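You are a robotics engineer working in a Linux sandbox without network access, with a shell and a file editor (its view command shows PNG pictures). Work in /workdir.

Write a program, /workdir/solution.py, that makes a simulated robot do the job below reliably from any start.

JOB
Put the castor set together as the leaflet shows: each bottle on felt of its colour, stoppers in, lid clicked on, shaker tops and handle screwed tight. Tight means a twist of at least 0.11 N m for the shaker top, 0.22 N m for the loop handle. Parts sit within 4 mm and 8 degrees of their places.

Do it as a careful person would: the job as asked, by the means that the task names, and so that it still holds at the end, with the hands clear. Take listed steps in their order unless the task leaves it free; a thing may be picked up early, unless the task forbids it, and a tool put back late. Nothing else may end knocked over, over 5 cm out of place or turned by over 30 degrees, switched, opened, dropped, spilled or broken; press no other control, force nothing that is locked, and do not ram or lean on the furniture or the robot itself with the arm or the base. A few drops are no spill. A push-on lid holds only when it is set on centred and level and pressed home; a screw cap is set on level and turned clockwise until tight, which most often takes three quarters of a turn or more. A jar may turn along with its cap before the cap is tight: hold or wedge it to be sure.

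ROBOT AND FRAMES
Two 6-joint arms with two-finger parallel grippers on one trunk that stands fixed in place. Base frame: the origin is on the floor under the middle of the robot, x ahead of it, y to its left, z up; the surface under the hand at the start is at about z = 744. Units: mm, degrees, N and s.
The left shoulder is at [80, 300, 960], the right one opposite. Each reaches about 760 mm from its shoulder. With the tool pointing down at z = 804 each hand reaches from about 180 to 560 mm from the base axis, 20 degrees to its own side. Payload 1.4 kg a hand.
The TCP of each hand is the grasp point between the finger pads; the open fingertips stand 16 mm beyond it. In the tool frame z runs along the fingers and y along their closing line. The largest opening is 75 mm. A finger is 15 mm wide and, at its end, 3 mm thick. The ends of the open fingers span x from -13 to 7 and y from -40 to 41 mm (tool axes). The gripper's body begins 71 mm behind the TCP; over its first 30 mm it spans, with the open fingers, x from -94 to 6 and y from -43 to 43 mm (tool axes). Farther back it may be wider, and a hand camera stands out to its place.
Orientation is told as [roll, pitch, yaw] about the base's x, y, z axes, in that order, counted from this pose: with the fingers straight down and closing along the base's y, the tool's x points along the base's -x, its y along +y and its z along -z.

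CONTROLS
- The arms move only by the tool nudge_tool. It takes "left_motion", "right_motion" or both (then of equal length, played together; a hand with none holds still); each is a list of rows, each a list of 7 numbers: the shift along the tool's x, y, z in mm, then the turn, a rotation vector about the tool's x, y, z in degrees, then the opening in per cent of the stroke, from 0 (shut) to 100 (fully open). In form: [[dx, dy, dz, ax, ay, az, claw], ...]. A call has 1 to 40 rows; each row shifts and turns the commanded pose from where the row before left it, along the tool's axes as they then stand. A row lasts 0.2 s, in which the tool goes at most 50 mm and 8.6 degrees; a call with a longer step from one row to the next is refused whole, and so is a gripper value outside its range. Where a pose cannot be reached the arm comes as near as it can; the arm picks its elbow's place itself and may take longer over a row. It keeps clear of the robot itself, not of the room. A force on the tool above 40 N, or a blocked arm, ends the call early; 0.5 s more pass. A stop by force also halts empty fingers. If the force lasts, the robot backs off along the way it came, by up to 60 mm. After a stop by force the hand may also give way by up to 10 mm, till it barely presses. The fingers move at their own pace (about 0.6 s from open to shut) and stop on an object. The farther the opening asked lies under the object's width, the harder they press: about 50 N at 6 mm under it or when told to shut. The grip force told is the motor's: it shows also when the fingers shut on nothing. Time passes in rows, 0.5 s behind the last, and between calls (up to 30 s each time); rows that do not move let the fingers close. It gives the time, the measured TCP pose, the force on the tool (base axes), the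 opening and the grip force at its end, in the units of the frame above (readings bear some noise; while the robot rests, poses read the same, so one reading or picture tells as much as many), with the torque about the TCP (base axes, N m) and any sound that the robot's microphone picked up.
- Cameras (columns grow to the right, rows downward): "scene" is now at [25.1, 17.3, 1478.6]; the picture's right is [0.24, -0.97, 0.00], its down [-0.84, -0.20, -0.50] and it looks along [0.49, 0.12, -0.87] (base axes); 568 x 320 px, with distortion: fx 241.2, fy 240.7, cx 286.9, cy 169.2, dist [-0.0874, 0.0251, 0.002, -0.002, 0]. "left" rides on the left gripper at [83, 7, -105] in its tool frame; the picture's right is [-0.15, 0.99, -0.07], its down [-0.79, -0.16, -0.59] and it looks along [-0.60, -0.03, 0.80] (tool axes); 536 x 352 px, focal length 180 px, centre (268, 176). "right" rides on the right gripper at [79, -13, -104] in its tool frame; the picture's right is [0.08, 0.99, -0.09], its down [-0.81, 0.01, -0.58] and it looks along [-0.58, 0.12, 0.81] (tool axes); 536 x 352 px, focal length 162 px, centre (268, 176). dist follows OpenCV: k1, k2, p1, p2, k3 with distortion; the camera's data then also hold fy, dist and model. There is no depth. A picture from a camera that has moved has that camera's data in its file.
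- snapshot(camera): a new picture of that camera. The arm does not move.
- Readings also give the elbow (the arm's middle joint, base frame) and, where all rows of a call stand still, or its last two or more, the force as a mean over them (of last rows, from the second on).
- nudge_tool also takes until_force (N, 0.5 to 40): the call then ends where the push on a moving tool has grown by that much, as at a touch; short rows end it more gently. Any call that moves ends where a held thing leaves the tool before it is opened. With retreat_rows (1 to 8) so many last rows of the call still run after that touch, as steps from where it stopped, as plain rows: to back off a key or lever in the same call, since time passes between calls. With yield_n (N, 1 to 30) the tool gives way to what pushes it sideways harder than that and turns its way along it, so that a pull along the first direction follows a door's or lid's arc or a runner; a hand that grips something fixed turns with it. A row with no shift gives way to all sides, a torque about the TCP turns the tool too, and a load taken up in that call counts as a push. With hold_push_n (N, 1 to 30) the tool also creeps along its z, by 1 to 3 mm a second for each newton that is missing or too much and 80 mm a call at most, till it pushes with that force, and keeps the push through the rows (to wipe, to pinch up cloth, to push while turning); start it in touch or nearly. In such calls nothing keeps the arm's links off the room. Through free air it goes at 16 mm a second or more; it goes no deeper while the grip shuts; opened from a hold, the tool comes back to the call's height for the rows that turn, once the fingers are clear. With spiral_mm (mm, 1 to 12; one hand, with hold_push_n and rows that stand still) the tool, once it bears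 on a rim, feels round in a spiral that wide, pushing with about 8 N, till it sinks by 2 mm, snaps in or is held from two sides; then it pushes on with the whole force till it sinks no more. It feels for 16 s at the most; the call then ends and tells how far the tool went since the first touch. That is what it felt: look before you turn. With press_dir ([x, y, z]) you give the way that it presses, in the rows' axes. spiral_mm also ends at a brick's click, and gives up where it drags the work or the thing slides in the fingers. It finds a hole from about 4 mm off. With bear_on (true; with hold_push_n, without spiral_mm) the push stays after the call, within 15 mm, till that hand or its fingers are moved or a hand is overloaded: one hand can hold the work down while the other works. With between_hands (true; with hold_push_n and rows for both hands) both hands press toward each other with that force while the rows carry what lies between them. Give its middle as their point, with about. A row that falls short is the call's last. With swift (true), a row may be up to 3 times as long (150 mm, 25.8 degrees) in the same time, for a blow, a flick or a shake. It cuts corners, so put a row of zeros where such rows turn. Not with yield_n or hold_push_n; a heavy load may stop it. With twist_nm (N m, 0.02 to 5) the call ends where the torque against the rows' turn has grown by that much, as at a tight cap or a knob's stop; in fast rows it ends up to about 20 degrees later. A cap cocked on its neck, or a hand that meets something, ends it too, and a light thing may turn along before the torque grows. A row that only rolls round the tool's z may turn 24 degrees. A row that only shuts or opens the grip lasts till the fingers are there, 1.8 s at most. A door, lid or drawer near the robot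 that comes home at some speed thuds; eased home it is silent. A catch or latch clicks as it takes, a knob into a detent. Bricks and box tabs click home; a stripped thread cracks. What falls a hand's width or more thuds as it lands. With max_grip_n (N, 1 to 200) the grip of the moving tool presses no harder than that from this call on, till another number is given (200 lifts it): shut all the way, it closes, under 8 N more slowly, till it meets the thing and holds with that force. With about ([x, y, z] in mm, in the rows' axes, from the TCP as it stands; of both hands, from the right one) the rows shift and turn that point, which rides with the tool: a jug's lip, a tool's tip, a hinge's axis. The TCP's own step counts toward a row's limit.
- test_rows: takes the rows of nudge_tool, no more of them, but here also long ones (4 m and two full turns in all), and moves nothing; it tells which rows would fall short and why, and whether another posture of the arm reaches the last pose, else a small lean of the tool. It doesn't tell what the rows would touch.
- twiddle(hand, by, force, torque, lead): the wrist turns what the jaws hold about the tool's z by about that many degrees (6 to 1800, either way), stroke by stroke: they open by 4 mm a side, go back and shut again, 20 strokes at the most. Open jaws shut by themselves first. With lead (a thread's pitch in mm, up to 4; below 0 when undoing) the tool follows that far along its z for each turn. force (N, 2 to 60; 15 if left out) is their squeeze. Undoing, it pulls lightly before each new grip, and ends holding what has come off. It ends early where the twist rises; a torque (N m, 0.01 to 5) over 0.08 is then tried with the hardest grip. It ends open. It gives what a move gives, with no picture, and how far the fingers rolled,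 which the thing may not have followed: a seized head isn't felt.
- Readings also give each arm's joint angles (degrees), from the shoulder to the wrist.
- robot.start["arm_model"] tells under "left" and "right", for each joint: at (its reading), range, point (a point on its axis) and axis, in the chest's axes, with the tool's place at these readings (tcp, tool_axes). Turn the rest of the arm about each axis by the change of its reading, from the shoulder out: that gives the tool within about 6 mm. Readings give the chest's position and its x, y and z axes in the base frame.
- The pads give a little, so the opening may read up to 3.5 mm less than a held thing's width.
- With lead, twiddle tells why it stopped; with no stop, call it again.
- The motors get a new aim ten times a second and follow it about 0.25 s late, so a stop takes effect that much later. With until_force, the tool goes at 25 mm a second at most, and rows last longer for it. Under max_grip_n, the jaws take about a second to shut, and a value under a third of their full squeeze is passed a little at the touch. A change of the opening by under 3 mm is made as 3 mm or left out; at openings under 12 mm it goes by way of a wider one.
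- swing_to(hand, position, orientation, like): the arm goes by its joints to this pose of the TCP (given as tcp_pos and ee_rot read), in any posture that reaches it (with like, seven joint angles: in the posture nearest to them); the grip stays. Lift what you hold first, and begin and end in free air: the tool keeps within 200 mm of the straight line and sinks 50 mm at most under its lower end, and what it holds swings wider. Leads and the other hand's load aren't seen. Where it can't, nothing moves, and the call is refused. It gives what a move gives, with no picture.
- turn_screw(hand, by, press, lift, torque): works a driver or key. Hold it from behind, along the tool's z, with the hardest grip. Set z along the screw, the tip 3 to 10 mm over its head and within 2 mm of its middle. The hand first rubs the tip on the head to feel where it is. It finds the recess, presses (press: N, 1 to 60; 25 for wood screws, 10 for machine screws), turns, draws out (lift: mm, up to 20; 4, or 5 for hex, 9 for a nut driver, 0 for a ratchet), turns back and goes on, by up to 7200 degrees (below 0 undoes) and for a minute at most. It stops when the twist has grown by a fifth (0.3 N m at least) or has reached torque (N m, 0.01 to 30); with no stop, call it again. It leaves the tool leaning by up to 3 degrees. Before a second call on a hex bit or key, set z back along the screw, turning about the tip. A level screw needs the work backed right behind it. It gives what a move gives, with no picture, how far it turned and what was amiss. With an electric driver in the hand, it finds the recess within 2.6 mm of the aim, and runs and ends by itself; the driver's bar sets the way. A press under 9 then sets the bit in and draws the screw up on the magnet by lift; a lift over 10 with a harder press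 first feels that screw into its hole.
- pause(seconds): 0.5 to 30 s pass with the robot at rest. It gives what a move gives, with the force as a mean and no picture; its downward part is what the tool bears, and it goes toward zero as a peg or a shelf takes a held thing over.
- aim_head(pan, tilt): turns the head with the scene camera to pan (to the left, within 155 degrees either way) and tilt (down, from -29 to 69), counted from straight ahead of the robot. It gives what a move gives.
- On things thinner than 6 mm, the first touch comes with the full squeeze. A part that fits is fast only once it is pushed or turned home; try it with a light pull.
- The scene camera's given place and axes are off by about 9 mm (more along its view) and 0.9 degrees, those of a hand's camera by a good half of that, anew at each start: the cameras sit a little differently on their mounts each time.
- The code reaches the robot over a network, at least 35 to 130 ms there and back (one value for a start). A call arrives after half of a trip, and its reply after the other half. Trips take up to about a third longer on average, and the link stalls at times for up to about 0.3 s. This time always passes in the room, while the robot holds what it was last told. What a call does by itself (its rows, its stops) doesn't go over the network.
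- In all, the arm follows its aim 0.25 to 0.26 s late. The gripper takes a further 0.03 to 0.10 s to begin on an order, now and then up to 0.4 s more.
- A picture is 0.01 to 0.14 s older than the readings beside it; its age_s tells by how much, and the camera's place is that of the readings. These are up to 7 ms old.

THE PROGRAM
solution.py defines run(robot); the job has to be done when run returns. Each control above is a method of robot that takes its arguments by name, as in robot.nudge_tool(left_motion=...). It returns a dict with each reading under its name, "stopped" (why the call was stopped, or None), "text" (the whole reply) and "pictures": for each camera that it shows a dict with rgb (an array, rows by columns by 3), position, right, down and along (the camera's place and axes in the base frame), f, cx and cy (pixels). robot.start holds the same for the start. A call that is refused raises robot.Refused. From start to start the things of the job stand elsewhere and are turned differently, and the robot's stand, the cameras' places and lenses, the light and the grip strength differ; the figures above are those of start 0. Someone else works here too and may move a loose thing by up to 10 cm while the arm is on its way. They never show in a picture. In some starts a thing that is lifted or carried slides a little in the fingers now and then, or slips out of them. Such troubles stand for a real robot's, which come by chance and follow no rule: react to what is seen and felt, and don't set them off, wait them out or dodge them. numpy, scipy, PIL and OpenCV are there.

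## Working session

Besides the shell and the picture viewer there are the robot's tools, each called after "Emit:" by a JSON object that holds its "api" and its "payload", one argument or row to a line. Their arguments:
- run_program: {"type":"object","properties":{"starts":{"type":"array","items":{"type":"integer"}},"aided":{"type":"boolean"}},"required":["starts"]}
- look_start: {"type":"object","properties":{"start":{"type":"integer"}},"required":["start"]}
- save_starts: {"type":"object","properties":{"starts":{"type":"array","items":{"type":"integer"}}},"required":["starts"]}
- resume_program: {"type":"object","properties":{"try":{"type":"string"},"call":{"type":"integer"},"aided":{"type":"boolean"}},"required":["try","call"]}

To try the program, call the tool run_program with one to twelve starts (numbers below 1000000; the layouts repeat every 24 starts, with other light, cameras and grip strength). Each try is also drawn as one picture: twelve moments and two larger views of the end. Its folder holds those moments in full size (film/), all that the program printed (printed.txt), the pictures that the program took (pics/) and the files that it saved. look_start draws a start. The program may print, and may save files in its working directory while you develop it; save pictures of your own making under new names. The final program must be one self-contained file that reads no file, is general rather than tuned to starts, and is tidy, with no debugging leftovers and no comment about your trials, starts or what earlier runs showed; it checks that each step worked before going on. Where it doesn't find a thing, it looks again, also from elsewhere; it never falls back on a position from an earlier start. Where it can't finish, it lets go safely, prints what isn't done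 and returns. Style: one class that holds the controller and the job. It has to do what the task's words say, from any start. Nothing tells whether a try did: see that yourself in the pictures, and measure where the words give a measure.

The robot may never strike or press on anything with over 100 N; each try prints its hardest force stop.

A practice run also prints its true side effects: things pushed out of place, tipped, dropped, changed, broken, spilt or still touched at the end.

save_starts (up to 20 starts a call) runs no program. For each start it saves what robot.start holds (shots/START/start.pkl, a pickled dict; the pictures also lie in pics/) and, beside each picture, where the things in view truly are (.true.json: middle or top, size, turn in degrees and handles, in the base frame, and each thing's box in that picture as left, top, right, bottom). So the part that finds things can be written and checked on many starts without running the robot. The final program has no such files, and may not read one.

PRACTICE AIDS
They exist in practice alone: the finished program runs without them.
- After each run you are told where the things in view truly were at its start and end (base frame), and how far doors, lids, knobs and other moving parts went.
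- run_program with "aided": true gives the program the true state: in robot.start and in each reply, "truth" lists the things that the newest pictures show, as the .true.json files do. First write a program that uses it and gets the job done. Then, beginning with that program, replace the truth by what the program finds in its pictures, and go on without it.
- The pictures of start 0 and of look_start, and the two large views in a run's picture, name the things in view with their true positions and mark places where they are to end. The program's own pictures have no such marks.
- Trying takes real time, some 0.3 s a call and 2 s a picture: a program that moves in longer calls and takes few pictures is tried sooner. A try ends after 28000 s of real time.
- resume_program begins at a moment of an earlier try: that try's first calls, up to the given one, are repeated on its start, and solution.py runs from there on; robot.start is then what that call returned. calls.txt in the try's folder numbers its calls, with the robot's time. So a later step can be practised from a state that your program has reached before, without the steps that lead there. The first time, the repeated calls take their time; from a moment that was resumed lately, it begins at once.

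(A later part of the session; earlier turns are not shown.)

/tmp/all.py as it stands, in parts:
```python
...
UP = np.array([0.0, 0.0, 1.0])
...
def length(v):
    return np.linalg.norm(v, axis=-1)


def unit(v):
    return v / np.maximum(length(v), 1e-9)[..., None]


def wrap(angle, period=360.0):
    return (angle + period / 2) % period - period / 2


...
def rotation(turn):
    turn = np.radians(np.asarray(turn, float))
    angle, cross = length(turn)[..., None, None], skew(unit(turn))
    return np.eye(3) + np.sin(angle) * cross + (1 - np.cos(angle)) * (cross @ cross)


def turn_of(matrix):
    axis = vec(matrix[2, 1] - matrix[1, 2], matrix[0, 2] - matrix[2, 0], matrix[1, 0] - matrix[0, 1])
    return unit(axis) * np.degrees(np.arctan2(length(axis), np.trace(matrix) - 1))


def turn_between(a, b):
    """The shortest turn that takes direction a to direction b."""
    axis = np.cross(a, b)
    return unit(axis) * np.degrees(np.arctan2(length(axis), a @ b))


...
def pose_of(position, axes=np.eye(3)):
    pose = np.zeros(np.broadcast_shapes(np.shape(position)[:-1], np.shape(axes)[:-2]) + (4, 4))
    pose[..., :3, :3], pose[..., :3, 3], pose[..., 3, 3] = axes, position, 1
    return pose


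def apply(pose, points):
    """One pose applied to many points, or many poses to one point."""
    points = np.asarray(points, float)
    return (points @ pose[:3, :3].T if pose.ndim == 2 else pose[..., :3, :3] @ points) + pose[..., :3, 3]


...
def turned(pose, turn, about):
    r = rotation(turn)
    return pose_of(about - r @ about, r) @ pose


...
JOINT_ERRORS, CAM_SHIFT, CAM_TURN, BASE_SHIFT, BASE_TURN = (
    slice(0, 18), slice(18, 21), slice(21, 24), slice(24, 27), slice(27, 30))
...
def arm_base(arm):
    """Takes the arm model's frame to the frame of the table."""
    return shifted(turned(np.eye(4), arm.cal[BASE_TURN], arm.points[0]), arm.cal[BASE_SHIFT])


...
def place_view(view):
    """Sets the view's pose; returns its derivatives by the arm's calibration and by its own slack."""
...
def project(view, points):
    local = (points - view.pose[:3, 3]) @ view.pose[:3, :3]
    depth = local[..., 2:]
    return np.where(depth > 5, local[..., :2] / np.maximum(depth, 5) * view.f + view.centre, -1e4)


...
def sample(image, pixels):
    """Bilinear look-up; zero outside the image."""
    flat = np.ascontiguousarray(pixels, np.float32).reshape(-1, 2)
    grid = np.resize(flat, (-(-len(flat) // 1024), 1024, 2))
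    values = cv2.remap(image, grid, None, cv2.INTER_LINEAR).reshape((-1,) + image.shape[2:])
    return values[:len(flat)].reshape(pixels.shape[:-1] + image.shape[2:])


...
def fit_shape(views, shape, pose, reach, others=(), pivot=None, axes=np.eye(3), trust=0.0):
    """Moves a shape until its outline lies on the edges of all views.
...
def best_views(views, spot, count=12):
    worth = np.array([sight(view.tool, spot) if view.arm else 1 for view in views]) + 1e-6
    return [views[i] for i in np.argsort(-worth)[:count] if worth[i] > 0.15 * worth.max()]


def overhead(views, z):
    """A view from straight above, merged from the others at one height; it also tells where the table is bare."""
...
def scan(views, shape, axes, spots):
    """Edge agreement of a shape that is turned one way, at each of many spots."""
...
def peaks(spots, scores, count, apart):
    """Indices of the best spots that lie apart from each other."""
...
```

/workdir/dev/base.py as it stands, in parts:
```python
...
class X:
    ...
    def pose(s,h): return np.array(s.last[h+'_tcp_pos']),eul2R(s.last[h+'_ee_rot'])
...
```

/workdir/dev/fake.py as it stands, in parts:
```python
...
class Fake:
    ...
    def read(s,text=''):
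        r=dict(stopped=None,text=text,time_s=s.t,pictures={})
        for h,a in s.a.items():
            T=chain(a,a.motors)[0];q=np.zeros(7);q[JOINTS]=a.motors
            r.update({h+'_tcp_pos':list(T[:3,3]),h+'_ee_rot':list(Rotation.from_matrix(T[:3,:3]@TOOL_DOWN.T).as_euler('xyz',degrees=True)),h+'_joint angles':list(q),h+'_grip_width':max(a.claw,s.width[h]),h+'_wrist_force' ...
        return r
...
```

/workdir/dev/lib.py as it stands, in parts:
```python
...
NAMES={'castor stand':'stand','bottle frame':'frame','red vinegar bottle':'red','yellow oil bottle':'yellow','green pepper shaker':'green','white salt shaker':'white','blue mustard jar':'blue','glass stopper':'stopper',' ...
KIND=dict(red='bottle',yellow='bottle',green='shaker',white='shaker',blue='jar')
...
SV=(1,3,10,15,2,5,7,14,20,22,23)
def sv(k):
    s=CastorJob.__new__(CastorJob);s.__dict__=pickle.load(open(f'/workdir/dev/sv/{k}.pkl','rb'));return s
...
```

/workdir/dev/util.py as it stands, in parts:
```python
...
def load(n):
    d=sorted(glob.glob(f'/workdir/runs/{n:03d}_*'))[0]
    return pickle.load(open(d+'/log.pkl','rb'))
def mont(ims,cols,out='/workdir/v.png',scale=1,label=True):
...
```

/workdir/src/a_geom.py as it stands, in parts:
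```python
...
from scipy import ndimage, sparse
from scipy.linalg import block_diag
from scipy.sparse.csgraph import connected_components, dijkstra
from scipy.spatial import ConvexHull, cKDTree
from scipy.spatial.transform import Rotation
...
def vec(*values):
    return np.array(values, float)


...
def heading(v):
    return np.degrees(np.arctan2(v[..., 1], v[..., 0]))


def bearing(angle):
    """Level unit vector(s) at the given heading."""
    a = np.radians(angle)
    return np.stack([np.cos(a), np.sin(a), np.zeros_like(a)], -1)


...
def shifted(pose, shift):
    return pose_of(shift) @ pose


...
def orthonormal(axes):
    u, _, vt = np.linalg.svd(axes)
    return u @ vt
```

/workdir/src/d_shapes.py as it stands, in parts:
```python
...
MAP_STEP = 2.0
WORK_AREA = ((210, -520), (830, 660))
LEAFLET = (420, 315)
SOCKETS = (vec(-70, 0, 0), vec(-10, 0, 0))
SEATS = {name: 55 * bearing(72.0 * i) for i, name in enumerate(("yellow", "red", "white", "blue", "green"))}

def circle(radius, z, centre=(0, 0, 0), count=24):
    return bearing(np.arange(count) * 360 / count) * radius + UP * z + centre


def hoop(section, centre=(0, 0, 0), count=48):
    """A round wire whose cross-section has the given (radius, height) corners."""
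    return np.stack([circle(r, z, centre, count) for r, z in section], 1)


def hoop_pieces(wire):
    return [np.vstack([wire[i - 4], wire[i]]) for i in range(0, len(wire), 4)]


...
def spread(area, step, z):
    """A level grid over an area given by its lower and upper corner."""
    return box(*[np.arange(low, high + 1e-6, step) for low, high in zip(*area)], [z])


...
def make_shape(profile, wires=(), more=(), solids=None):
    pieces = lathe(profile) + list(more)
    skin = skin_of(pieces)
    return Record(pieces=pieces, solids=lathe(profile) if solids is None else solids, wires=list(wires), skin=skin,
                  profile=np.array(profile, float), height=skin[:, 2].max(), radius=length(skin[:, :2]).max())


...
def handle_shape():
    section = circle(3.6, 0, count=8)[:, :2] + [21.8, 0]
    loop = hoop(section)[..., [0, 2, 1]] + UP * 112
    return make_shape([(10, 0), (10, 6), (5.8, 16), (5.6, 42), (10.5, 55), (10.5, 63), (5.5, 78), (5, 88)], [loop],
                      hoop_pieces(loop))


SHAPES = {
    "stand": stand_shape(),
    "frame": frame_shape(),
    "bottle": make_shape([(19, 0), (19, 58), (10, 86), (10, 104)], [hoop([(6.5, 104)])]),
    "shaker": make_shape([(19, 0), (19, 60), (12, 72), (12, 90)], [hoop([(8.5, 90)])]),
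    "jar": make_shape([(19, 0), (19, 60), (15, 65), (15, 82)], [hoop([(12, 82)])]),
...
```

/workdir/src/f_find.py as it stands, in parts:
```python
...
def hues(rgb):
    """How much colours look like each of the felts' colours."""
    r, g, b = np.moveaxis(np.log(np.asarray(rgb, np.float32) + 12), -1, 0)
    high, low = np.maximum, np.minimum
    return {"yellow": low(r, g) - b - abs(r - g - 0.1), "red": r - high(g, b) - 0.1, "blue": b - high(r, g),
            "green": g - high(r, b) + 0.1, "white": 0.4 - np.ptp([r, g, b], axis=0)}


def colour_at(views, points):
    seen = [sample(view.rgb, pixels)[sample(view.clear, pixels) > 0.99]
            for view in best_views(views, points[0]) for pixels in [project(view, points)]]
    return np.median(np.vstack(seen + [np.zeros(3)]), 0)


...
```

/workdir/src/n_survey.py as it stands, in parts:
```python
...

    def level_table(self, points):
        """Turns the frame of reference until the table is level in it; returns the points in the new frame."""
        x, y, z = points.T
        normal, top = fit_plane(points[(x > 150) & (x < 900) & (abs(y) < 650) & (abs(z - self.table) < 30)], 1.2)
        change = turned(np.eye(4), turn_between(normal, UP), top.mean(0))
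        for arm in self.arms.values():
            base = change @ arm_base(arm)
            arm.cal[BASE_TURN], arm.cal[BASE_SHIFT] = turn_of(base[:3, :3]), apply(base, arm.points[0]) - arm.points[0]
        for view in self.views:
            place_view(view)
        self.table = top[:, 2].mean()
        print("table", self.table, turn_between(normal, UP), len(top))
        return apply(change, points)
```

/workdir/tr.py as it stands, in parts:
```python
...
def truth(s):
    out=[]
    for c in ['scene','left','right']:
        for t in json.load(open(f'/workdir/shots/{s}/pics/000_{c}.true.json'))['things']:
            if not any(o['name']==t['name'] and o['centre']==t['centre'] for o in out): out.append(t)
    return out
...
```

View /workdir/start0/pics/000_scene.png

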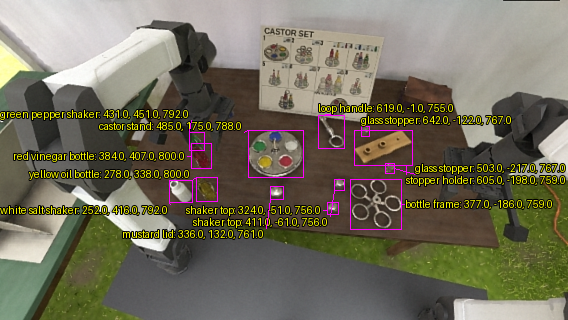

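```bash
cd /workdir && python3 - <<'E'
import re
p='src/d_shapes.py';s=open(p).read()
s=s.replace('''    section = circle(3.6, 0, count=8)[:, :2] + [21.8, 0]
    loop = hoop(section)[..., [0, 2, 1]] + UP * 112
    return make_shape([(10, 0), (10, 6), (5.8, 16), (5.6, 42), (10.5, 55), (10.5, 63), (5.5, 78), (5, 88)], [loop],
                      hoop_pieces(loop))''','''    section = circle(3.8, 0, count=8)[:, :2] + [21.8, 0]
    loop = hoop(section)[..., [0, 2, 1]] + UP * LOOP
    return make_shape([(12, 0), (12, 13), (7, 16), (6, 48), (11, 58), (11, 69), (5.5, 80), (4.5, 88)], [loop],
                      hoop_pieces(loop))''')
s=s.replace('LEAFLET = (420, 315)\n','LEAFLET = (420, 315)\nLOOP = 112.0                                              # height of the middle of the handle\'s loop\n')
open(p,'w').write(s)
E
cat > dev/a29.py <<'E'
from lib import *
def level(s,normal,about):
    change = turned(np.eye(4), turn_between(normal, UP), about)
    for arm in s.arms.values():
        base = change @ arm_base(arm)
        arm.cal[BASE_TURN], arm.cal[BASE_SHIFT] = turn_of(base[:3, :3]), apply(base, arm.points[0]) - arm.points[0]
    for view in s.views: place_view(view)
    return change
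def near(T,name,p):
    c=[t for t in T if KIND.get(NAMES.get(t['name']),NAMES.get(t['name']))==name]
    return min([length(p[:2]-t['centre'][:2]) for t in c]+[999])
if __name__=='__main__':
  ims=[]
  for k in SV:
    s=sv(k);T=truth(k);V=[v for v in s.views if v.arm];s.stand=level(s,unit(s.stand[:3,2]),s.stand[:3,3])@s.stand
    t0=time.time();out=[]
    for kind,z,yaws,lie,mid in (('frame',8,range(0,72,3),np.eye(3),0),('holder',12,range(0,360,3),np.eye(3),0),('handle',9,range(0,360,5),rotation([90,0,0]),LOOP)):
        top=overhead(V,s.table+z*s.scale);sp=spread(WORK_AREA,3,s.table+5*(kind=='handle'))
        busy=sample(cv2.dilate(cv2.blur(top.odd,(3,3)),np.ones((25,25))),project(top,sp))>.45
        sp=sp[busy&(length(sp-s.stand[:3,3])>100)&(sp@s.back[:3]>s.back[3]-30)]
        R=[rotation(UP*y)@lie*s.scale for y in yaws];S=np.array([scan([top],SHAPES[kind],r,sp-r@UP*mid) for r in R])
        for j in peaks(sp,S.max(0),3,40):
            i=S[:,j].argmax();P=pose_of(sp[j]-R[i]@UP*mid,R[i]);out.append('%.2f/%d'%(S[i,j],near(T,kind,apply(P,UP*69*(kind=='handle')))))
        out.append('| %d %.0f |'%(len(sp),time.time()-t0))
    print(k,*out)
E
cd dev && export OPENBLAS_NUM_THREADS=1 && python3 a29.py
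```

```text
1 0.40/14 0.20/555 0.19/98 | 45553 5 | 0.60/999 0.36/999 0.36/999 | 45556 19 | 0.52/5 0.44/214 0.44/211 | 45560 27 |
3 0.45/4 0.20/98 0.19/333 | 42534 6 | 0.50/3 0.37/54 0.36/39 | 42585 17 | 0.47/224 0.44/237 0.44/223 | 42608 24 |
10 0.44/7 0.18/427 0.18/275 | 42915 5 | 0.58/5 0.43/52 0.35/47 | 43098 15 | 0.60/5 0.48/214 0.47/129 | 42778 22 |
15 0.45/7 0.19/207 0.16/86 | 44687 5 | 0.46/7 0.32/914 0.32/51 | 44713 16 | 0.52/7 0.49/186 0.44/201 | 44746 26 |
2 0.42/5 0.23/93 0.20/98 | 36074 6 | 0.53/5 0.40/49 0.37/65 | 36070 16 | 0.48/264 0.47/3 0.47/349 | 36170 24 |
5 0.44/6 0.20/94 0.19/90 | 39105 5 | 0.54/2 0.35/55 0.31/50 | 39711 15 | 0.53/249 0.45/317 0.44/269 | 39270 23 |
7 0.39/4 0.19/425 0.17/89 | 40297 5 | 0.57/999 0.38/999 0.36/999 | 40527 14 | 0.59/2 0.44/216 0.44/230 | 40366 22 |
14 0.42/5 0.20/92 0.19/89 | 35333 4 | 0.51/2 0.35/52 0.32/659 | 35337 13 | 0.52/1 0.49/161 0.47/209 | 35406 19 |
20 0.39/9 0.22/293 0.20/201 | 54344 5 | 0.53/1 0.37/48 0.29/59 | 53673 16 | 0.58/1 0.46/244 0.41/289 | 54353 26 |
22 0.42/7 0.21/371 0.18/418 | 41609 5 | 0.53/4 0.37/53 0.31/40 | 42063 14 | 0.45/267 0.44/4 0.44/308 | 41633 21 |
23 0.42/6 0.19/492 0.19/480 | 35039 5 | 0.56/3 0.40/54 0.36/45 | 33727 12 | 0.59/1 0.48/114 0.47/130 | 34678 18 |
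```

```bash
cd /workdir && cat > dev/a30.py <<'E'
from a29 import *
for k in SV:
    s=sv(k);T=truth(k);V=[v for v in s.views if v.arm];s.stand=level(s,unit(s.stand[:3,2]),s.stand[:3,3])@s.stand
    t0=time.time();sp=spread(WORK_AREA,3,s.table);sp=sp[(length(sp-s.stand[:3,3])>100)&(sp@s.back[:3]>s.back[3]-30)];print(k,len(sp))
    for kind,n in (('bottle',2),('shaker',2),('jar',1),('lid',1),('top',2),('stopper',2)):
        S=scan(V,SHAPES[kind],np.eye(3)*s.scale,sp);out=[]
        for j in peaks(sp,S,n+4,15):
            f=fit_shape(best_views(V,sp[j]),SHAPES[kind],pose_of(sp[j],np.eye(3)*s.scale),[4,4,4]);d=near(T,kind,f.pose[:3,3])
            t=min(T,key=lambda t:length(sp[j][:2]-t['centre'][:2]));w=NAMES.get(t['name'],'x')[:3] if length(sp[j][:2]-t['centre'][:2])<15 else '-'
            out.append('%2.0f %2.0f %+.0f %-4s'%(100*S[j],100*f.score,f.step[2],w.upper() if d<15 else w))
        print('  %-8s'%kind,'|'.join(out),round(time.time()-t0))
E
cd dev && export OPENBLAS_NUM_THREADS=1 && python3 a30.py
```

```text
1 64883
  bottle   39 35 -0 YEL |39 41 +2 whi |34 29 +3 blu |30 25 -4 gre |19 15 +4 -   |17 14 +4 -    4
  shaker   63 64 +1 WHI |43 38 -1 GRE |38 30 -4 blu |29 26 +2 yel |17  7 +3 -   |15 10 -1 -    6
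  jar      54 45 +1 BLU |44 48 +4 whi |36 32 +2 gre |26 22 -0 yel |18 12 -4 -    7
  lid      56 64 -4 -   |56 63 -4 -   |51 59 -4 -   |47 46 +1 LID |45 48 -2 -    9
  top      58 54 +1 TOP |58 60 +1 TOP |53 47 +1 -   |51 45 -4 -   |51 47 -4 -   |45 45 -4 -    10
  stopper  50 40 +2 STO |43 39 +2 STO |36 32 -4 top |28 24 -3 -   |26 28 -4 top |24 28 -4 STO  12
3 63954
  bottle   37 34 -4 YEL |36 38 -1 RED |35 12 +2 -   |30 31 +1 whi |29 22 +4 blu |29 14 -4 -    3
  shaker   56 61 +0 WHI |39 15 -4 -   |33 25 +3 yel |32 27 -4 blu |31 36 -2 GRE |29 31 +2 -    5
  jar      48 37 -1 BLU |40 43 +4 whi |38 14 -2 -   |36 15 -1 -   |28 30 +1 gre  6
  lid      57 54 -4 -   |56 57 -4 -   |55 54 -3 -   |54 57 -3 -   |52 56 -4 -    8
  top      50 41 -0 -   |49 41 +4 -   |48 40 -4 -   |48 50 +0 TOP |45 51 +1 TOP |44 39 -3 -    10
  stopper  34 22 +1 STO |25 23 +1 STO |24 27 -4 fra |22  8 +1 -   |20 23 -4 -   |19 14 -2 -    11
10 61656
  bottle   44 37 +1 whi |37 34 -3 RED |32 29 +1 gre |28 26 +0 blu |23 21 -4 RED |20 23 +3 YEL  4
  shaker   64 63 -0 WHI |45 40 -0 GRE |33 31 -4 blu |30 16 +1 -   |28 16 +3 -   |27 23 -1 red  5
  jar      51 46 +2 whi |38 51 -3 BLU |36 32 +4 gre |25 19 -2 red |24 26 +0 top  6
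  lid      65 61 -4 -   |56 50 -3 -   |53 51 -3 -   |52 50 -4 -   |48 47 -3 -    9
  top      55 44 +4 -   |48 38 +0 -   |45 37 -4 -   |44 41 -2 -   |40 35 -2 -   |38 29 -2 -    10
  stopper  50 36 +1 STO |31 31 +0 STO |29 27 -1 -   |22 18 -4 whi |20 21 -2 -   |20 17 -0 gre  12
15 62197
  bottle   48 47 -2 YEL |45 40 +1 whi |42 31 -3 gre |40 38 -2 RED |31 31 +0 blu |26 37 +3 -    4
  shaker   67 65 +0 WHI |49 43 -1 GRE |35 29 +4 yel |35 37 -4 blu |33 37 +1 -   |32 38 -2 -    6
  jar      54 51 +3 whi |53 56 -1 BLU |44 41 +4 gre |39 42 +1 -   |37 16 -4 -    7
  lid      54 53 -2 -   |52 49 -2 LID |52 49 +3 -   |49 51 -2 -   |46 52 +4 -    10
  top      55 51 -0 TOP |53 55 -0 TOP |46 43 -2 -   |42 36 -4 -   |42 25 +4 sto |41 42 +4 -    11
  stopper  64 53 +3 STO |56 42 +1 STO |33 33 +2 fra |32 32 -4 top |28 21 -4 top |27 21 -4 -    13
2 63154
  bottle   51 45 -1 RED |49 44 -0 YEL |42 40 +1 whi |39 30 +0 gre |28 34 -4 YEL |25 23 +4 blu  4
  shaker   66 69 -0 WHI |53 47 -0 GRE |41 35 +3 yel |33 30 +0 red |30 25 -4 blu |20 19 -3 -    6
  jar      48 49 +2 whi |41 37 +4 gre |39 39 +0 BLU |31 24 +1 yel |19 20 -2 red  7
  lid      55 53 -4 -   |50 51 -4 -   |50 50 +0 LID |49 48 -4 -   |41 55 -4 -    9
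  top      46 41 +2 -   |44 37 +2 -   |43 43 +1 TOP |42 30 +1 lid |41 39 -3 -   |37 40 -3 -    10
  stopper  45 29 -0 STO |45 33 +1 STO |25 19 -4 blu |20 16 -4 whi |20 14 +4 yel |19 14 +1 lid  12
5 68317
  bottle   47 42 +3 whi |43 35 -0 RED |39 33 -2 YEL |38 31 +0 gre |28 24 +3 blu |22 20 -4 gre  4
  shaker   60 70 +2 WHI |50 42 -4 GRE |35 27 +0 red |34 24 -3 yel |30 24 -4 blu |18 28 -4 -    5
  jar      49 52 +4 whi |44 34 +4 gre |41 39 -0 BLU |30 20 +0 yel |27 22 -1 red  7
  lid      50 52 -3 -   |50 56 -3 -   |49 51 -3 -   |46 53 -3 -   |45 45 +1 LID  9
  top      52 51 +1 TOP |52 50 +2 TOP |40 41 +1 -   |40 36 +2 -   |40 39 -4 -   |38 39 +4 -    10
  stopper  49 27 -4 top |43 31 +1 STO |40 29 +2 STO |33 30 -4 top |28 22 -1 gre |25 17 -4 blu  12
7 67260
  bottle   44 36 -2 YEL |40 40 -1 RED |36 27 -1 gre |31 27 -0 whi |29 23 +2 blu |18 14 -4 gre  3
  shaker   49 48 -1 WHI |46 41 -2 GRE |38 28 -1 yel |36 29 -4 blu |35 31 +0 red |18 17 -4 blu  5
  jar      47 41 -1 BLU |39 35 +3 gre |31 32 +4 whi |30 21 -1 yel |28 22 +1 red  6
  lid      59 52 -1 LID |44 47 -3 -   |43 50 -4 -   |42 51 -4 -   |38 30 -1 top  8
  top      52 41 +4 lid |50 48 -0 TOP |43 40 +1 -   |40 37 -4 -   |39 29 +0 gre |38 31 -1 red  9
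  stopper  37 24 -0 STO |31 29 -4 top |27 20 +2 STO |26 21 +2 blu |23 16 +1 gre |22 17 -3 red  11
14 53220
  bottle   51 39 +0 whi |35 31 -4 YEL |27 41 -1 RED |26 27 -4 gre |26 18 -4 whi |21 26 +1 -    2
  shaker   67 67 -1 WHI |28 36 -3 GRE |27 22 -2 yel |26 30 -4 red |20 18 -4 WHI |18 19 +4 -    3
  jar      54 52 +4 whi |28 32 +3 gre |28 23 -3 red |23 21 -3 yel |22 18 +4 whi  4
  lid      61 56 -3 -   |61 57 -1 -   |60 52 -0 -   |60 58 -3 -   |60 50 -3 -    6
  top      55 48 +4 -   |47 38 -1 -   |46 50 +1 TOP |46 38 -4 -   |45 42 -0 -   |44 37 +2 -    7
  stopper  43 35 +1 STO |33 32 +3 STO |28 24 -1 -   |28 29 -4 fra |26 20 -1 -   |22 20 +4 -    9
20 74878
  bottle   52 40 +1 whi |47 40 -0 YEL |45 40 +1 RED |36 27 +3 blu |32 26 +0 gre |17 14 +4 whi  3
  shaker   67 64 +1 WHI |51 42 +0 GRE |43 30 -4 blu |37 29 +2 yel |36 31 +2 red |17 15 +1 -    5
  jar      59 46 +1 BLU |47 44 +4 whi |36 33 +4 gre |28 24 +1 red |26 21 -4 yel  7
  lid      64 55 +0 LID |53 58 -4 -   |42 50 -4 -   |40 49 -3 -   |39 48 -4 -    9
  top      59 44 +4 lid |53 40 +2 -   |52 50 +2 TOP |49 45 +2 TOP |39 39 -4 -   |37 27 -2 blu  11
  stopper  42 29 -1 STO |35 33 -0 STO |24 18 -4 -   |23 16 +1 gre |23 21 -4 lid |23 18 -4 blu  13
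22 65538
  bottle   50 40 +0 YEL |35 36 +0 whi |34 31 -0 RED |34 28 -1 gre |31 24 +3 blu |20 17 +4 whi  3
  shaker   55 62 -0 WHI |48 40 -2 GRE |38 26 -1 yel |35 28 -4 blu |25 23 +1 red |19 17 +2 yel  5
  jar      48 42 -2 BLU |41 42 +3 whi |39 33 +2 gre |35 24 +0 yel |21 18 -1 red  7
  lid      60 52 -2 -   |55 48 -0 LID |54 52 -3 -   |53 49 -3 -   |50 50 -2 -    9
  top      51 42 +1 TOP |49 40 +4 lid |49 44 +2 TOP |47 43 +4 -   |43 39 -4 -   |43 39 +3 -    10
  stopper  42 32 -4 top |37 25 +0 STO |33 28 -4 top |24 20 -4 blu |23 19 -4 whi |21 15 -3 lid  12
23 49131
  bottle   51 46 -2 RED |45 44 +1 whi |37 31 +2 blu |32 36 +0 YEL |29 30 -1 gre |24 17 +1 -    3
  shaker   72 73 -0 WHI |51 46 -1 GRE |39 29 +1 red |38 34 -4 blu |25 28 -2 yel |22  7 +4 -    4
  jar      54 48 -1 BLU |53 56 +1 whi |45 38 +3 gre |28 21 -4 red |22 17 -1 -    5
  lid      59 53 -3 LID |58 55 -4 -   |50 48 -3 -   |49 54 -4 -   |49 51 -4 -    6
  top      55 39 +3 lid |50 45 +4 -   |50 48 +0 TOP |49 45 +0 TOP |46 37 -1 -   |44 33 -3 red  7
  stopper  55 42 -4 top |53 36 +1 STO |43 34 +1 STO |27 21 -4 lid |24 24 -4 top |24 16 -2 -    9
```

```bash
cd /workdir && cat > dev/a31.py <<'E'
from a29 import *
import lib
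lib.WORK_AREA=((150,-640),(950,800))
ims=[]
for k in (1,3,10,15,2,5,7,20):
    s=sv(k);T=truth(k);V=[v for v in s.views if v.arm];top=overhead(V,s.table);im=(255*(top.rgb/255)**.7).astype(np.uint8)
    for p in project(top,s.W[(s.W[:,2]>s.table+12)&(s.W[:,2]<s.table+400)]): cv2.circle(im,tuple(map(int,p)),1,(0,255,255),-1)
    ims.append(im[::-1,::-1])
mont(ims,2)
E
cd dev && export OPENBLAS_NUM_THREADS=1 && python3 a31.py
```

```text
(no output)
```

View /workdir/v.png

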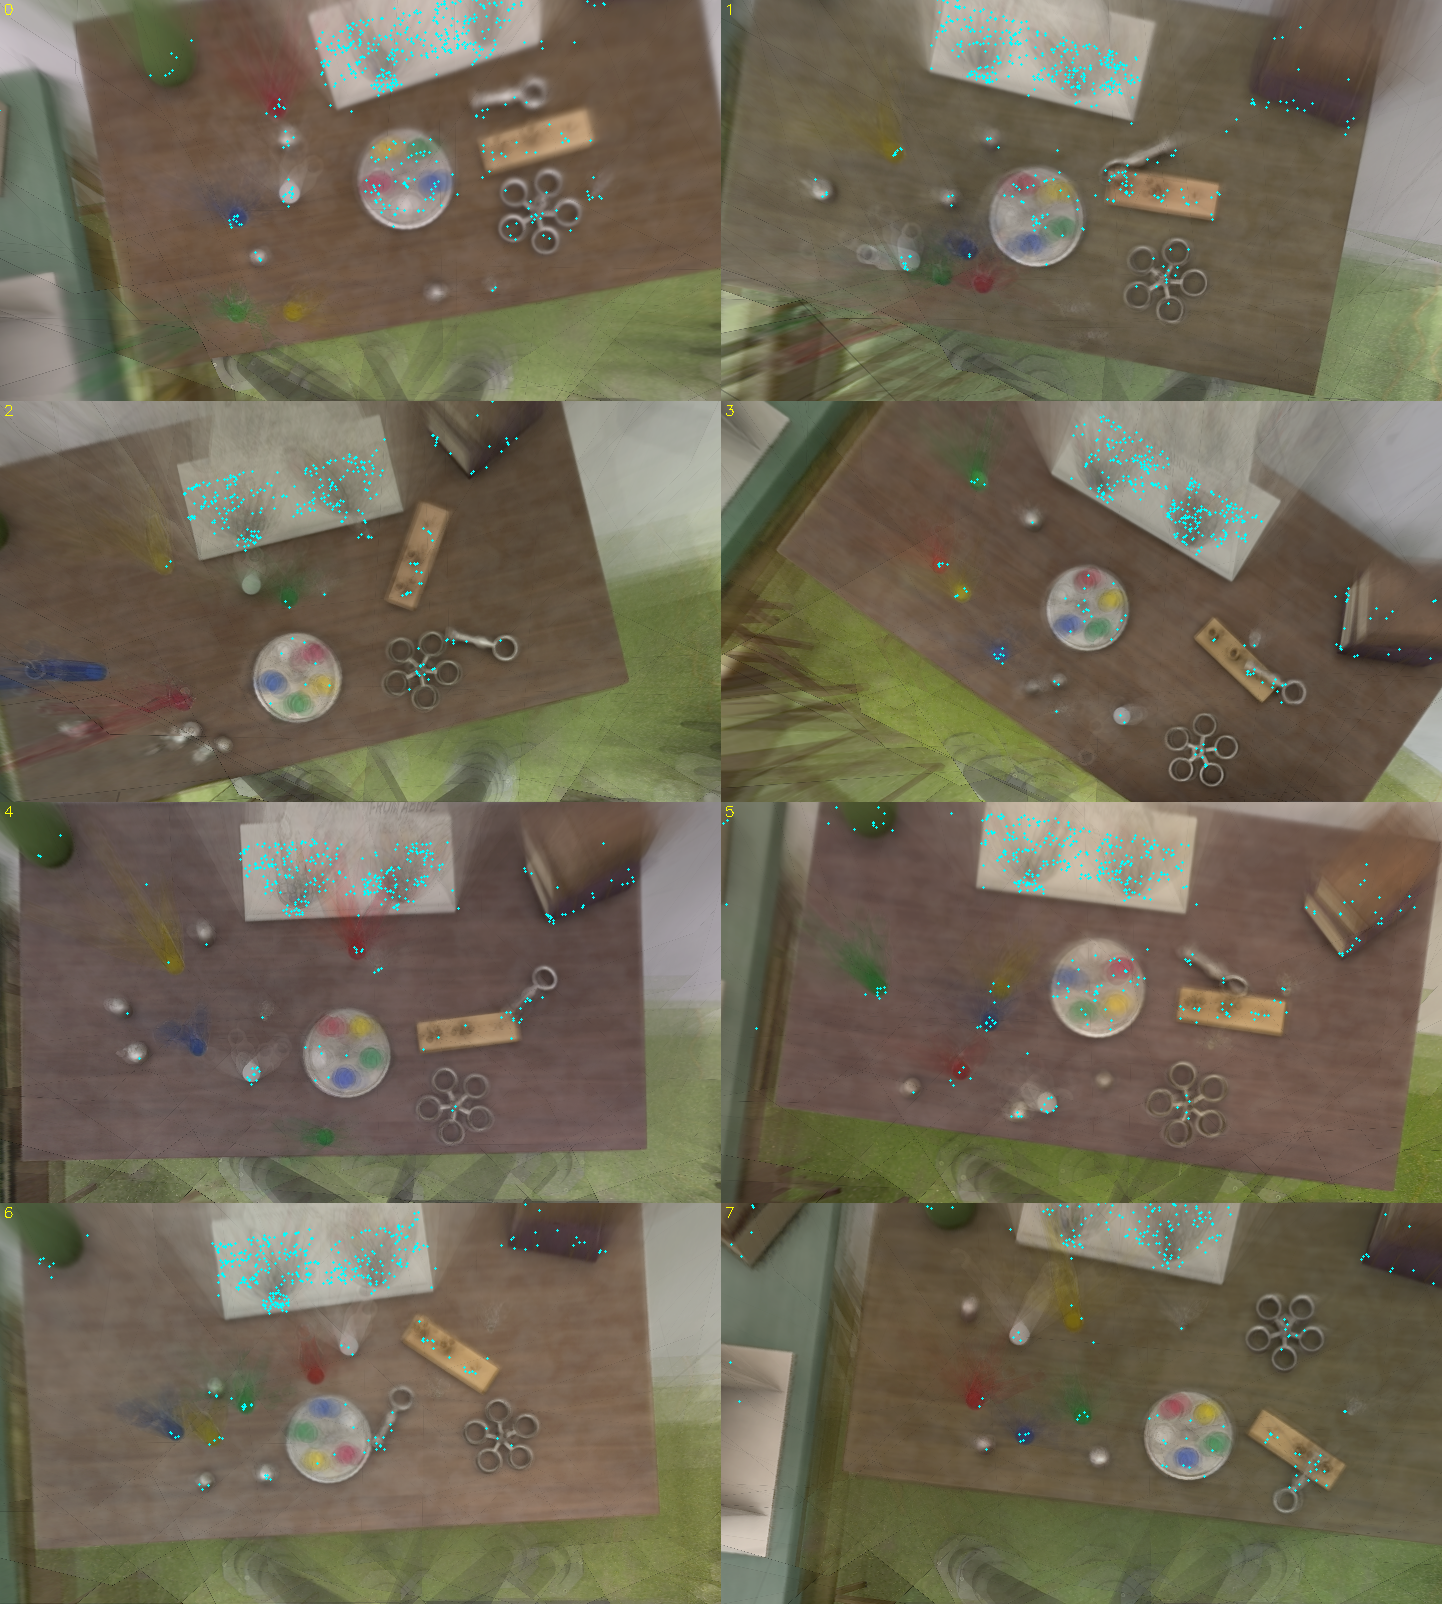

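```bash
cd /workdir && cat >> src/f_find.py <<'E'
def rough_poses(views, kind, scale, spots, count, lying=False):
    """The likeliest poses of a kind of part, upright or lying, at spots on the surface that bears it."""
    shape, way = SHAPES[kind], WAYS[kind]
    rest = lying_pose(kind) if lying else np.eye(4)
    period = 360 if lying else 360 / way.symmetry
    yaws = np.arange(0, period, 250 / max(shape.radius, lying * shape.height / 2.5)) if period > 20 else [0]
    poses = [pose_of(np.zeros(3), rotation(UP * yaw) * scale) @ rest for yaw in yaws]
    if len(yaws) > 1:
        views = [overhead(views, spots[0, 2] + (shape.radius if lying and kind != "handle" else 9) * scale)]
    scores = np.array([scan(views, shape, pose[:3, :3], spots + pose[:3, 3]) for pose in poses])
    return [shifted(poses[scores[:, i].argmax()], spots[i]) for i in peaks(spots, scores.max(0), count, 22)]


def refine(views, kind, pose, others, reach=4.0):
    """Fits a part near a pose, leaving it the freedom that it has where it rests."""
    shape, fit = SHAPES[kind], Record(pose=pose)
    views = best_views(views, middle_of(kind, pose), 14)
    if upright(pose):
        return fit_shape(views, shape, pose, [reach, reach, 4, 0, 0, 4 * (WAYS[kind].symmetry < ROUND)], others, trust=0.02)
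    roll = 35 * (kind == "handle")
    for span in ([reach + 2, 10, reach + 2, 12, 7, roll], [3, 3, 3, 4, 3, roll / 2]):
        fit = fit_shape(views, shape, fit.pose, span, others, apply(fit.pose, UP * 0.7 * shape.height),
                        orthonormal(fit.pose[:3, :3]), 0.01)
    return fit


def body_hues(views, pose):
    return hues(colour_at(views, apply(pose, circle(8, 35, count=8))))


def free_spots(spots, things, gap):
    """Those spots that lie at least a gap outside the ground plan of each of the things."""
    for thing in things:
        sides = ConvexHull(apply(thing.pose, thing.shape.skin)[:, :2]).equations
        spots = spots[(spots[:, :2] @ sides[:, :2].T + sides[:, 2]).max(1) > gap]
    return spots


def find_stand(views, spots):
    """The stand is where four strong colours lie on a ring; the blue one tells how it is turned."""
    top = overhead(views, spots[0, 2] + 18)
    colours = hues(cv2.GaussianBlur(top.rgb, (0, 0), 4))
    radius = length(SEATS["blue"])
    ring = cv2.circle(np.zeros((61, 61), np.uint8), (30, 30), int(radius / MAP_STEP), 1, 1)
    around = [cv2.dilate(colours[name], ring) for name in SEATS if name != "white"]
    foot = spots[sample(np.min(around, 0) + np.mean(around, 0), project(top, spots)).argmax()]
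    yaws = np.arange(0.0, 360, 3)
    yaw = yaws[sample(colours["blue"], project(top, foot + radius * bearing(yaws))).argmax()] - heading(SEATS["blue"])
    fit = Record(pose=pose_of(foot, rotation(UP * yaw)))
    for reach in ([10, 10, 16, 0, 0, 8, 10], [3, 3, 3, 1.5, 1.5, 2, 2]):
        fit = fit_shape(best_views(views, foot, 16), SHAPES["stand"], fit.pose, reach)
    return fit


E
cat > src/g_parts.py <<'E'
# ---------------------------------------------------------------- how the parts are handled

PAD = vec(-2, 0, 9)                                       # middle of the finger pads' ends, in the tool's frame
ROUND = 24                                                # a round part is tried in so many turns
PARTS = {"stand": "stand", "frame": "frame", "holder": "holder", "yellow bottle": "bottle", "red bottle": "bottle",
         "blue jar": "jar", "white shaker": "shaker", "green shaker": "shaker", "handle": "handle", "lid": "lid",
         "top 1": "top", "top 2": "top", "stopper 1": "stopper", "stopper 2": "stopper"}
# Kinds that look alike are searched for together; the larger come first.
LOOKALIKES = [("frame",), ("holder",), ("bottle", "shaker", "jar"), ("handle",), ("lid", "top", "stopper")]
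WAYS = {k: Record(symmetry=n, least_score=s) for k,n,s in [("stand",1,.3),("frame",5,.25),("holder",1,.3),("bottle",ROUND,.15),("shaker",ROUND,.2),("jar",ROUND,.2),("handle",2,.25),("lid",ROUND,.25),("top",ROUND,.25),("stopper",ROUND,.12)]}


def upright(pose):
    return unit(pose[:3, 2])[2] > 0.8


def middle_of(kind, pose):
    return apply(pose, UP * SHAPES[kind].height / 2)


def lying_pose(kind):
    """How a part of scale 1 lies on its side at the origin."""
    shape = SHAPES[kind]
    height, radius = (LOOP, 5) if kind == "handle" else (shape.height / 2, shape.radius)
    return pose_of([0, height, radius], rotation([90, 0, 0]))


E
python3 - <<'E'
p='/workdir/src/a_geom.py';s=open(p).read()
s=s.replace("from scipy.linalg import block_diag\n","from scipy.linalg import block_diag\nfrom scipy.optimize import linear_sum_assignment\n");open(p,'w').write(s)
p='/workdir/src/n_survey.py';s=open(p).read()
s=s[:s.index("    def level_table")]+'''    def level_table(self, normal, about):
        """Turns the frame of reference until the table, which has this normal, is level in it."""
        change = turned(np.eye(4), turn_between(normal, UP), about)
        for arm in self.arms.values():
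            base = change @ arm_base(arm)
            arm.cal[BASE_TURN], arm.cal[BASE_SHIFT] = turn_of(base[:3, :3]), apply(base, arm.points[0]) - arm.points[0]
        for view in self.views:
            place_view(view)
        for thing in self.known():
            thing.pose[:3, 3] = apply(change, thing.pose[:3, 3])
        self.table = about[2]

    def known(self, *without):
        return [thing for thing in self.things.values() if thing.pose is not None and all(thing is not x for x in without)]

    def around(self, spot, *without, radius=170):
        return [thing for thing in self.known(*without) if length(thing.pose[:2, 3] - spot[:2]) < radius]

    def table_spots(self, step, edge=0.0):
        spots = spread(WORK_AREA, step, self.table)
        ahead = spots @ self.back[:3] - self.back[3]
        return spots[(ahead > edge - 15) & (ahead < TABLE_DEPTH - edge)]

    def detect(self, views, spots, lying=False):
        """Looks among the spots for every part whose place is not known."""
        for kinds in LOOKALIKES:
            wanted = [thing for thing in self.things.values() if thing.kind in kinds and thing.pose is None]
            free, holder = free_spots(spots, self.known(), 8), self.things["holder"].pose
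            if not wanted or not len(free):
                continue
            poses = [holder @ pose_of(at + 12 * UP) for at in SOCKETS if "stopper" in kinds and holder is not None]
            for kind in sorted({thing.kind for thing in wanted}):
                for pose in rough_poses(views, kind, self.scale, free, 5, lying or kind == "handle"):
                    if all(length(pose[:3, 3] - other[:3, 3]) > 4 for other in poses):
                        poses.append(pose)
            fits = {kind: [refine(views, kind, pose, self.around(pose[:3, 3])) for pose in poses] for kind in kinds}
            merit = np.array([[fit.score / WAYS[thing.kind].least_score for fit in fits[thing.kind]] for thing in wanted])
            for j, pose in enumerate(poses if "jar" in kinds else ()):
                colours = body_hues(views, pose)
                merit[:, j] *= [thing.name.startswith(max(colours, key=colours.get)) for thing in wanted]
            self.dbg.append((wanted, fits, merit.copy()))
            middles = np.array([middle_of(kinds[0], pose) for pose in poses])
            places = peaks(middles, merit.max(0), len(poses), 22)
            nearby = length(middles[places, None, :2] - middles[:, :2]) < 22
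            for i, place in zip(*linear_sum_assignment((merit[:, None] * nearby).max(2), maximize=True)):
                j = (merit[i] * nearby[place]).argmax()
                if merit[i, j] > 1:
                    wanted[i].pose = fits[wanted[i].kind][j].pose

'''
open(p,'w').write(s)
p='/workdir/src/d_shapes.py';s=open(p).read()
s=s.replace("LEAFLET = (420, 315)\n","LEAFLET = (420, 315)\nTABLE_DEPTH = 450.0                                       # how far the table reaches in front of the leaflet\n");open(p,'w').write(s)
E
cat > dev/a32.py <<'E'
from lib import *
def prep(k):
    s=sv(k);s.views=[v for v in s.views if v.arm];s.things={n:Record(name=n,kind=kd,shape=SHAPES[kd],pose=None) for n,kd in PARTS.items()}
    s.level_table(unit(s.stand[:3,2]),s.stand[:3,3]);s.things['stand'].pose=pose_of(s.stand[:3,3],rotation(UP*heading(s.stand[:3,0]))*s.scale);s.dbg=[];return s
def who(T,p):
    t=min(T,key=lambda t:length(p[:2]-t['centre'][:2]));return NAMES.get(t['name'],'x')[:3] if length(p[:2]-t['centre'][:2])<16 else '-'
if __name__=='__main__':
  for k in map(int,sys.argv[1:]):
    s=prep(k);T=truth(k);t0=time.time();s.detect(s.views,s.table_spots(3))
    print(k,round(time.time()-t0),[(n,'none' if t.pose is None else who(T,middle_of(t.kind,t.pose))) for n,t in s.things.items() if t.pose is None or who(T,middle_of(t.kind,t.pose))!=n[:3]])
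    w,f,m=s.dbg[3];print('    handle',[(who(T,middle_of('handle',x.pose)),int(100*x.score)) for x in f['handle']])
    w,f,m=s.dbg[4];print('    ',' | '.join(who(T,f['lid'][j].pose[:3,3])+' %d %d %d'%tuple(100*f[q][j].score for q in f) for j in np.argsort(-m.max(0))[:9]))
E
cd dev && export OPENBLAS_NUM_THREADS=1 && (python3 a32.py 1 3 10 15 2 > /tmp/o1 2>&1 & python3 a32.py 5 7 14 20 22 23 >/tmp/o2 2>&1; wait; cat /tmp/o1 /tmp/o2)
```

```text
1 57 [('holder', '-'), ('red bottle', 'none')]
    handle [('han', 51), ('-', 18), ('han', 27), ('-', 15), ('-', 14)]
     sto 8 13 39 | sto 0 7 36 | top 34 52 30 | top 35 58 25 | lid 51 29 5 | lid 51 28 1 | sto 11 16 23 | - 32 9 -4 | - 30 19 -3
3 59 []
    handle [('-', 17), ('han', 48), ('han', 30), ('-', 10), ('han', 13)]
     top 31 51 14 | top 32 51 14 | top 29 49 13 | sto 4 5 22 | lid 45 21 7 | sto 2 4 21 | lid 42 23 1 | top 28 37 13 | hol 19 24 6
10 48 [('yellow bottle', 'none'), ('top 1', 'none')]
    handle [('han', 53), ('-', 18), ('-', 16), ('-', 9), ('han', 19)]
     sto 2 6 36 | top 24 46 33 | sto 0 2 31 | top 22 32 23 | lid 47 33 11 | lid 47 31 12 | lid 44 31 11 | - 5 8 13 | sto 8 8 12
15 49 []
    handle [('han', 48), ('-', 10), ('-', 19), ('-', 13), ('-', 12)]
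     sto 12 14 51 | sto 2 6 41 | sto 15 22 31 | top 32 54 31 | top 30 50 19 | top 30 50 20 | lid 48 25 -1 | lid 48 25 6 | - 27 29 20
2 50 []
    handle [('han', 50), ('-', 15), ('-', 5), ('-', 11), ('-', 7)]
     sto 3 3 32 | sto 0 3 29 | lid 50 30 10 | top 30 48 5 | top 23 43 13 | lid 32 23 12 | - 5 8 14 | - 0 3 14 | - 18 25 4
5 56 []
    handle [('han', 44), ('-', 11), ('han', 23), ('-', 13), ('-', 13)]
     sto 2 4 30 | sto 2 4 28 | top 31 50 28 | top 28 51 26 | lid 50 36 15 | lid 20 21 16 | - 19 27 7 | hol 18 24 7 | - 17 18 1
7 60 [('holder', '-')]
    handle [('han', 50), ('-', 18), ('-', 13), ('-', 14), ('-', 16)]
     top 30 48 28 | top 29 46 28 | sto 2 4 24 | lid 51 38 9 | top 30 47 14 | sto 3 5 19 | - 3 5 18 | - 17 25 0 | - 22 22 11
14 42 [('blue jar', 'none')]
    handle [('han', 49), ('-', 11), ('-', 19), ('-', 18), ('han', 18)]
     sto 0 3 34 | sto 2 4 31 | top 36 56 8 | lid 51 26 8 | lid 50 29 6 | top 27 50 20 | top 28 50 20 | - 13 14 19 | - 1 3 11
20 49 []
    handle [('han', 51), ('-', 22), ('-', 13), ('-', 13), ('-', 10)]
     sto 3 3 31 | sto 1 1 29 | lid 53 42 15 | sto 7 13 23 | top 26 49 15 | top 27 47 7 | - 16 25 20 | lid 41 33 18 | hol 17 26 15
22 52 [('top 2', 'none'), ('stopper 1', 'top')]
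    handle [('han', 46), ('-', 18), ('-', 14), ('-', 5), ('-', 19)]
     top 25 42 38 | top 26 41 31 | top 23 44 26 | sto 0 1 25 | top 24 44 25 | lid 46 36 16 | lid 36 28 16 | hol 17 22 8 | - 12 18 2
23 37 []
    handle [('han', 49), ('-', 23), ('-', 9), ('-', 10), ('-', 16)]
     top 33 45 40 | sto 1 3 35 | sto 3 6 33 | lid 53 36 13 | top 31 51 18 | top 32 51 18 | top 32 41 21 | lid 43 25 16 | hol 18 23 5
```

```bash
cd /workdir && python3 - <<'E'
p='/workdir/src/n_survey.py';s=open(p).read()
s=s.replace('''        return spots[(ahead > edge - 15) & (ahead < TABLE_DEPTH - edge)]''','''        return free_spots(spots[(ahead > edge - 70) & (ahead < TABLE_DEPTH - edge)], [self.leaflet], edge + 10)''')
s=s.replace("free_spots(spots, self.known(), 8)","free_spots(spots, map(skin_now, self.known()), 8)")
s=s.replace("fit.score / WAYS[thing.kind].least_score for","fit.score for").replace("if merit[i, j] > 1:","if merit[i, j] > WAYS[wanted[i].kind].least_score:")
open(p,'w').write(s)
p='/workdir/src/f_find.py';s=open(p).read()
s=s.replace('''def free_spots(spots, things, gap):
    """Those spots that lie at least a gap outside the ground plan of each of the things."""
    for thing in things:
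        sides = ConvexHull(apply(thing.pose, thing.shape.skin)[:, :2]).equations''','''def skin_now(thing):
    return apply(thing.pose, thing.shape.skin)


def free_spots(spots, bodies, gap):
    """Those spots that lie at least a gap outside the ground plan of each of the bodies."""
    for points in bodies:
        sides = ConvexHull(points[:, :2], qhull_options="QJ").equations''')
open(p,'w').write(s)
E
cat > dev/a33.py <<'E'
from a32 import *
for k in map(int,sys.argv[1:]):
    s=prep(k);T=truth(k);t0=time.time();s.detect(s.views,s.table_spots(3))
    print(k,round(time.time()-t0),[(n,'none' if t.pose is None else who(T,middle_of(t.kind,t.pose))) for n,t in s.things.items() if t.pose is None or who(T,middle_of(t.kind,t.pose))!=n[:3]],end=' ')
    P=s.things['handle'].pose;t=[t for t in T if 'handle' in t['name']][0]
    print('z',(apply(P,np.outer([0,63,112],UP))[:,2]-s.table)/s.scale,'roll %.0f'%np.degrees(np.arcsin(unit(P[:3,0])[2])),'tilt %.1f'%np.degrees(np.arccos(unit(P[:3,2])[2])),t['tilt'],'yaw %.0f'%wrap(heading(P[:3,2])-t['yaw']),[(n[0],round(wrap(heading(s.things[n].pose[:3,0])-t['yaw'],m))) for n,m in (('holder',360),('frame',72)) for t in T if NAMES.get(t['name'])==n])
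    print('    dz',np.array([t.pose[2,3]-s.table for t in s.known() if t.kind!='handle']).round(1),'back',round(heading(s.back[:3])),round(s.stand[:3,3]@s.back[:3]-s.back[3]),round((s.leaflet.mean(0)-s.stand[:3,3])@np.cross(UP,s.back[:3])), 'standyaw',round(heading(s.stand[:3,0])))
    s.views=[];s.dbg=[];pickle.dump(s.__dict__,open(f'sv/d{k}.pkl','wb'))
E
cd dev && export OPENBLAS_NUM_THREADS=1 && (python3 a33.py 1 3 10 15 2 > /tmp/o1 2>&1 & python3 a33.py 5 7 14 20 22 23 >/tmp/o2 2>&1; wait; cat /tmp/o1 /tmp/o2); python3 -c "
import json;d=json.load(open('/workdir/shots/1/pics/000_scene.true.json'));print(d.keys(),[t['name'] for t in d['things']])"
```

```text
1 47 [('holder', '-')] z [12.96 11.04  9.54] roll 0 tilt 91.7 92 yaw -91 [('f', -18)]
    dz [ 0.   0.5 -1.1 -0.1  0.6  1.   0.7 -0.6  0.7  1.5  1.2  1.2 -0.3] back -162 144 123 standyaw 37
3 46 [] z [12.74 12.03 11.48] roll 22 tilt 90.6 90 yaw -91 [('h', 0), ('f', -19)]
    dz [ 0.   0.9 -0.7 -0.8 -1.  -0.9 -0.1 -2.1 -0.4  0.9  0.3  1.1  0.9] back 166 199 -76 standyaw -47
10 41 [('top 1', 'none')] z [12.32 10.38  8.88] roll 0 tilt 91.8 92 yaw -90 [('h', 180), ('f', -18)]
    dz [ 0.   0.8 -0.5  0.8 -1.9 -2.3 -0.1 -0.  -1.2 -1.5  0.7  0.1] back -166 238 69 standyaw -111
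15 40 [] z [18.97 18.96 18.95] roll 1 tilt 90.0 92 yaw -91 [('h', 0), ('f', -18)]
    dz [ 0.   1.6 -0.  -1.7 -1.7 -1.   0.4 -0.9 -1.8 -0.   0.1  1.6  0.6] back 149 173 18 standyaw -78
2 47 [] z [24.57 14.49  6.65] roll 4 tilt 99.2 100 yaw -89 [('h', 0), ('f', -18)]
    dz [ 0.   0.6 -1.5 -0.2 -1.3 -0.2 -0.2 -0.3  0.1  0.4  0.8  0.8 -0.3] back -177 238 20 standyaw -36
5 47 [] z [12.12 12.19 12.24] roll -23 tilt 89.9 90 yaw -89 [('h', 0), ('f', -18)]
    dz [ 0.   1.9 -0.7 -1.2 -0.2  0.4  1.6 -1.4  1.3  1.8  1.1  2.   0.3] back 173 149 -50 standyaw -133
7 47 [('holder', '-')] z [12.37 10.57  9.17] roll 0 tilt 91.6 92 yaw -90 [('f', -18)]
    dz [ 0.   0.6 -0.9 -0.9 -0.7 -0.8 -0.7 -1.1 -0.8 -0.   1.2 -0.4  1.6] back -172 229 36 standyaw 155
14 42 [] z [13.17 13.98 14.61] roll 21 tilt 89.3 90 yaw -90 [('h', 0), ('f', -18)]
    dz [ 0.   1.9  0.6 -0.5 -0.6 -1.  -0.6 -2.2 -2.2 -0.8  0.7  1.1  2.2] back -177 175 86 standyaw -118
20 41 [] z [25.17 15.3   7.63] roll -0 tilt 99.0 100 yaw -90 [('h', 0), ('f', -18)]
    dz [ 0.  -0.6 -1.3 -0.1 -0.1  0.8  0.2  0.4  0.2  1.4  1.1  0.1 -0.7] back 167 283 -224 standyaw -45
22 45 [('top 2', 'none'), ('stopper 2', 'top')] z [24.78 14.99  7.37] roll 1 tilt 98.9 100 yaw -90 [('h', 0), ('f', -18)]
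    dz [ 0.   1.1 -1.3  0.6 -0.2 -1.3 -0.7 -1.   0.2  1.5  0.4 -3.3] back -167 190 -56 standyaw 46
23 43 [] z [19.13 12.47  7.29] roll -1 tilt 96.1 97 yaw -90 [('h', 0), ('f', -18)]
    dz [ 0.   0.7 -1.1 -1.  -1.4 -0.7 -0.5 -0.7 -1.3  0.1  0.1  0.9  1.2] back -177 199 -32 standyaw 80
dict_keys(['time_s', 'things']) ['castor stand', 'bottle frame', 'red vinegar bottle', 'yellow oil bottle', 'green pepper shaker', 'white salt shaker', 'blue mustard jar', 'glass stopper', 'glass stopper', 'shaker top', 'shaker top', 'mustard lid', 'loop handle']
```

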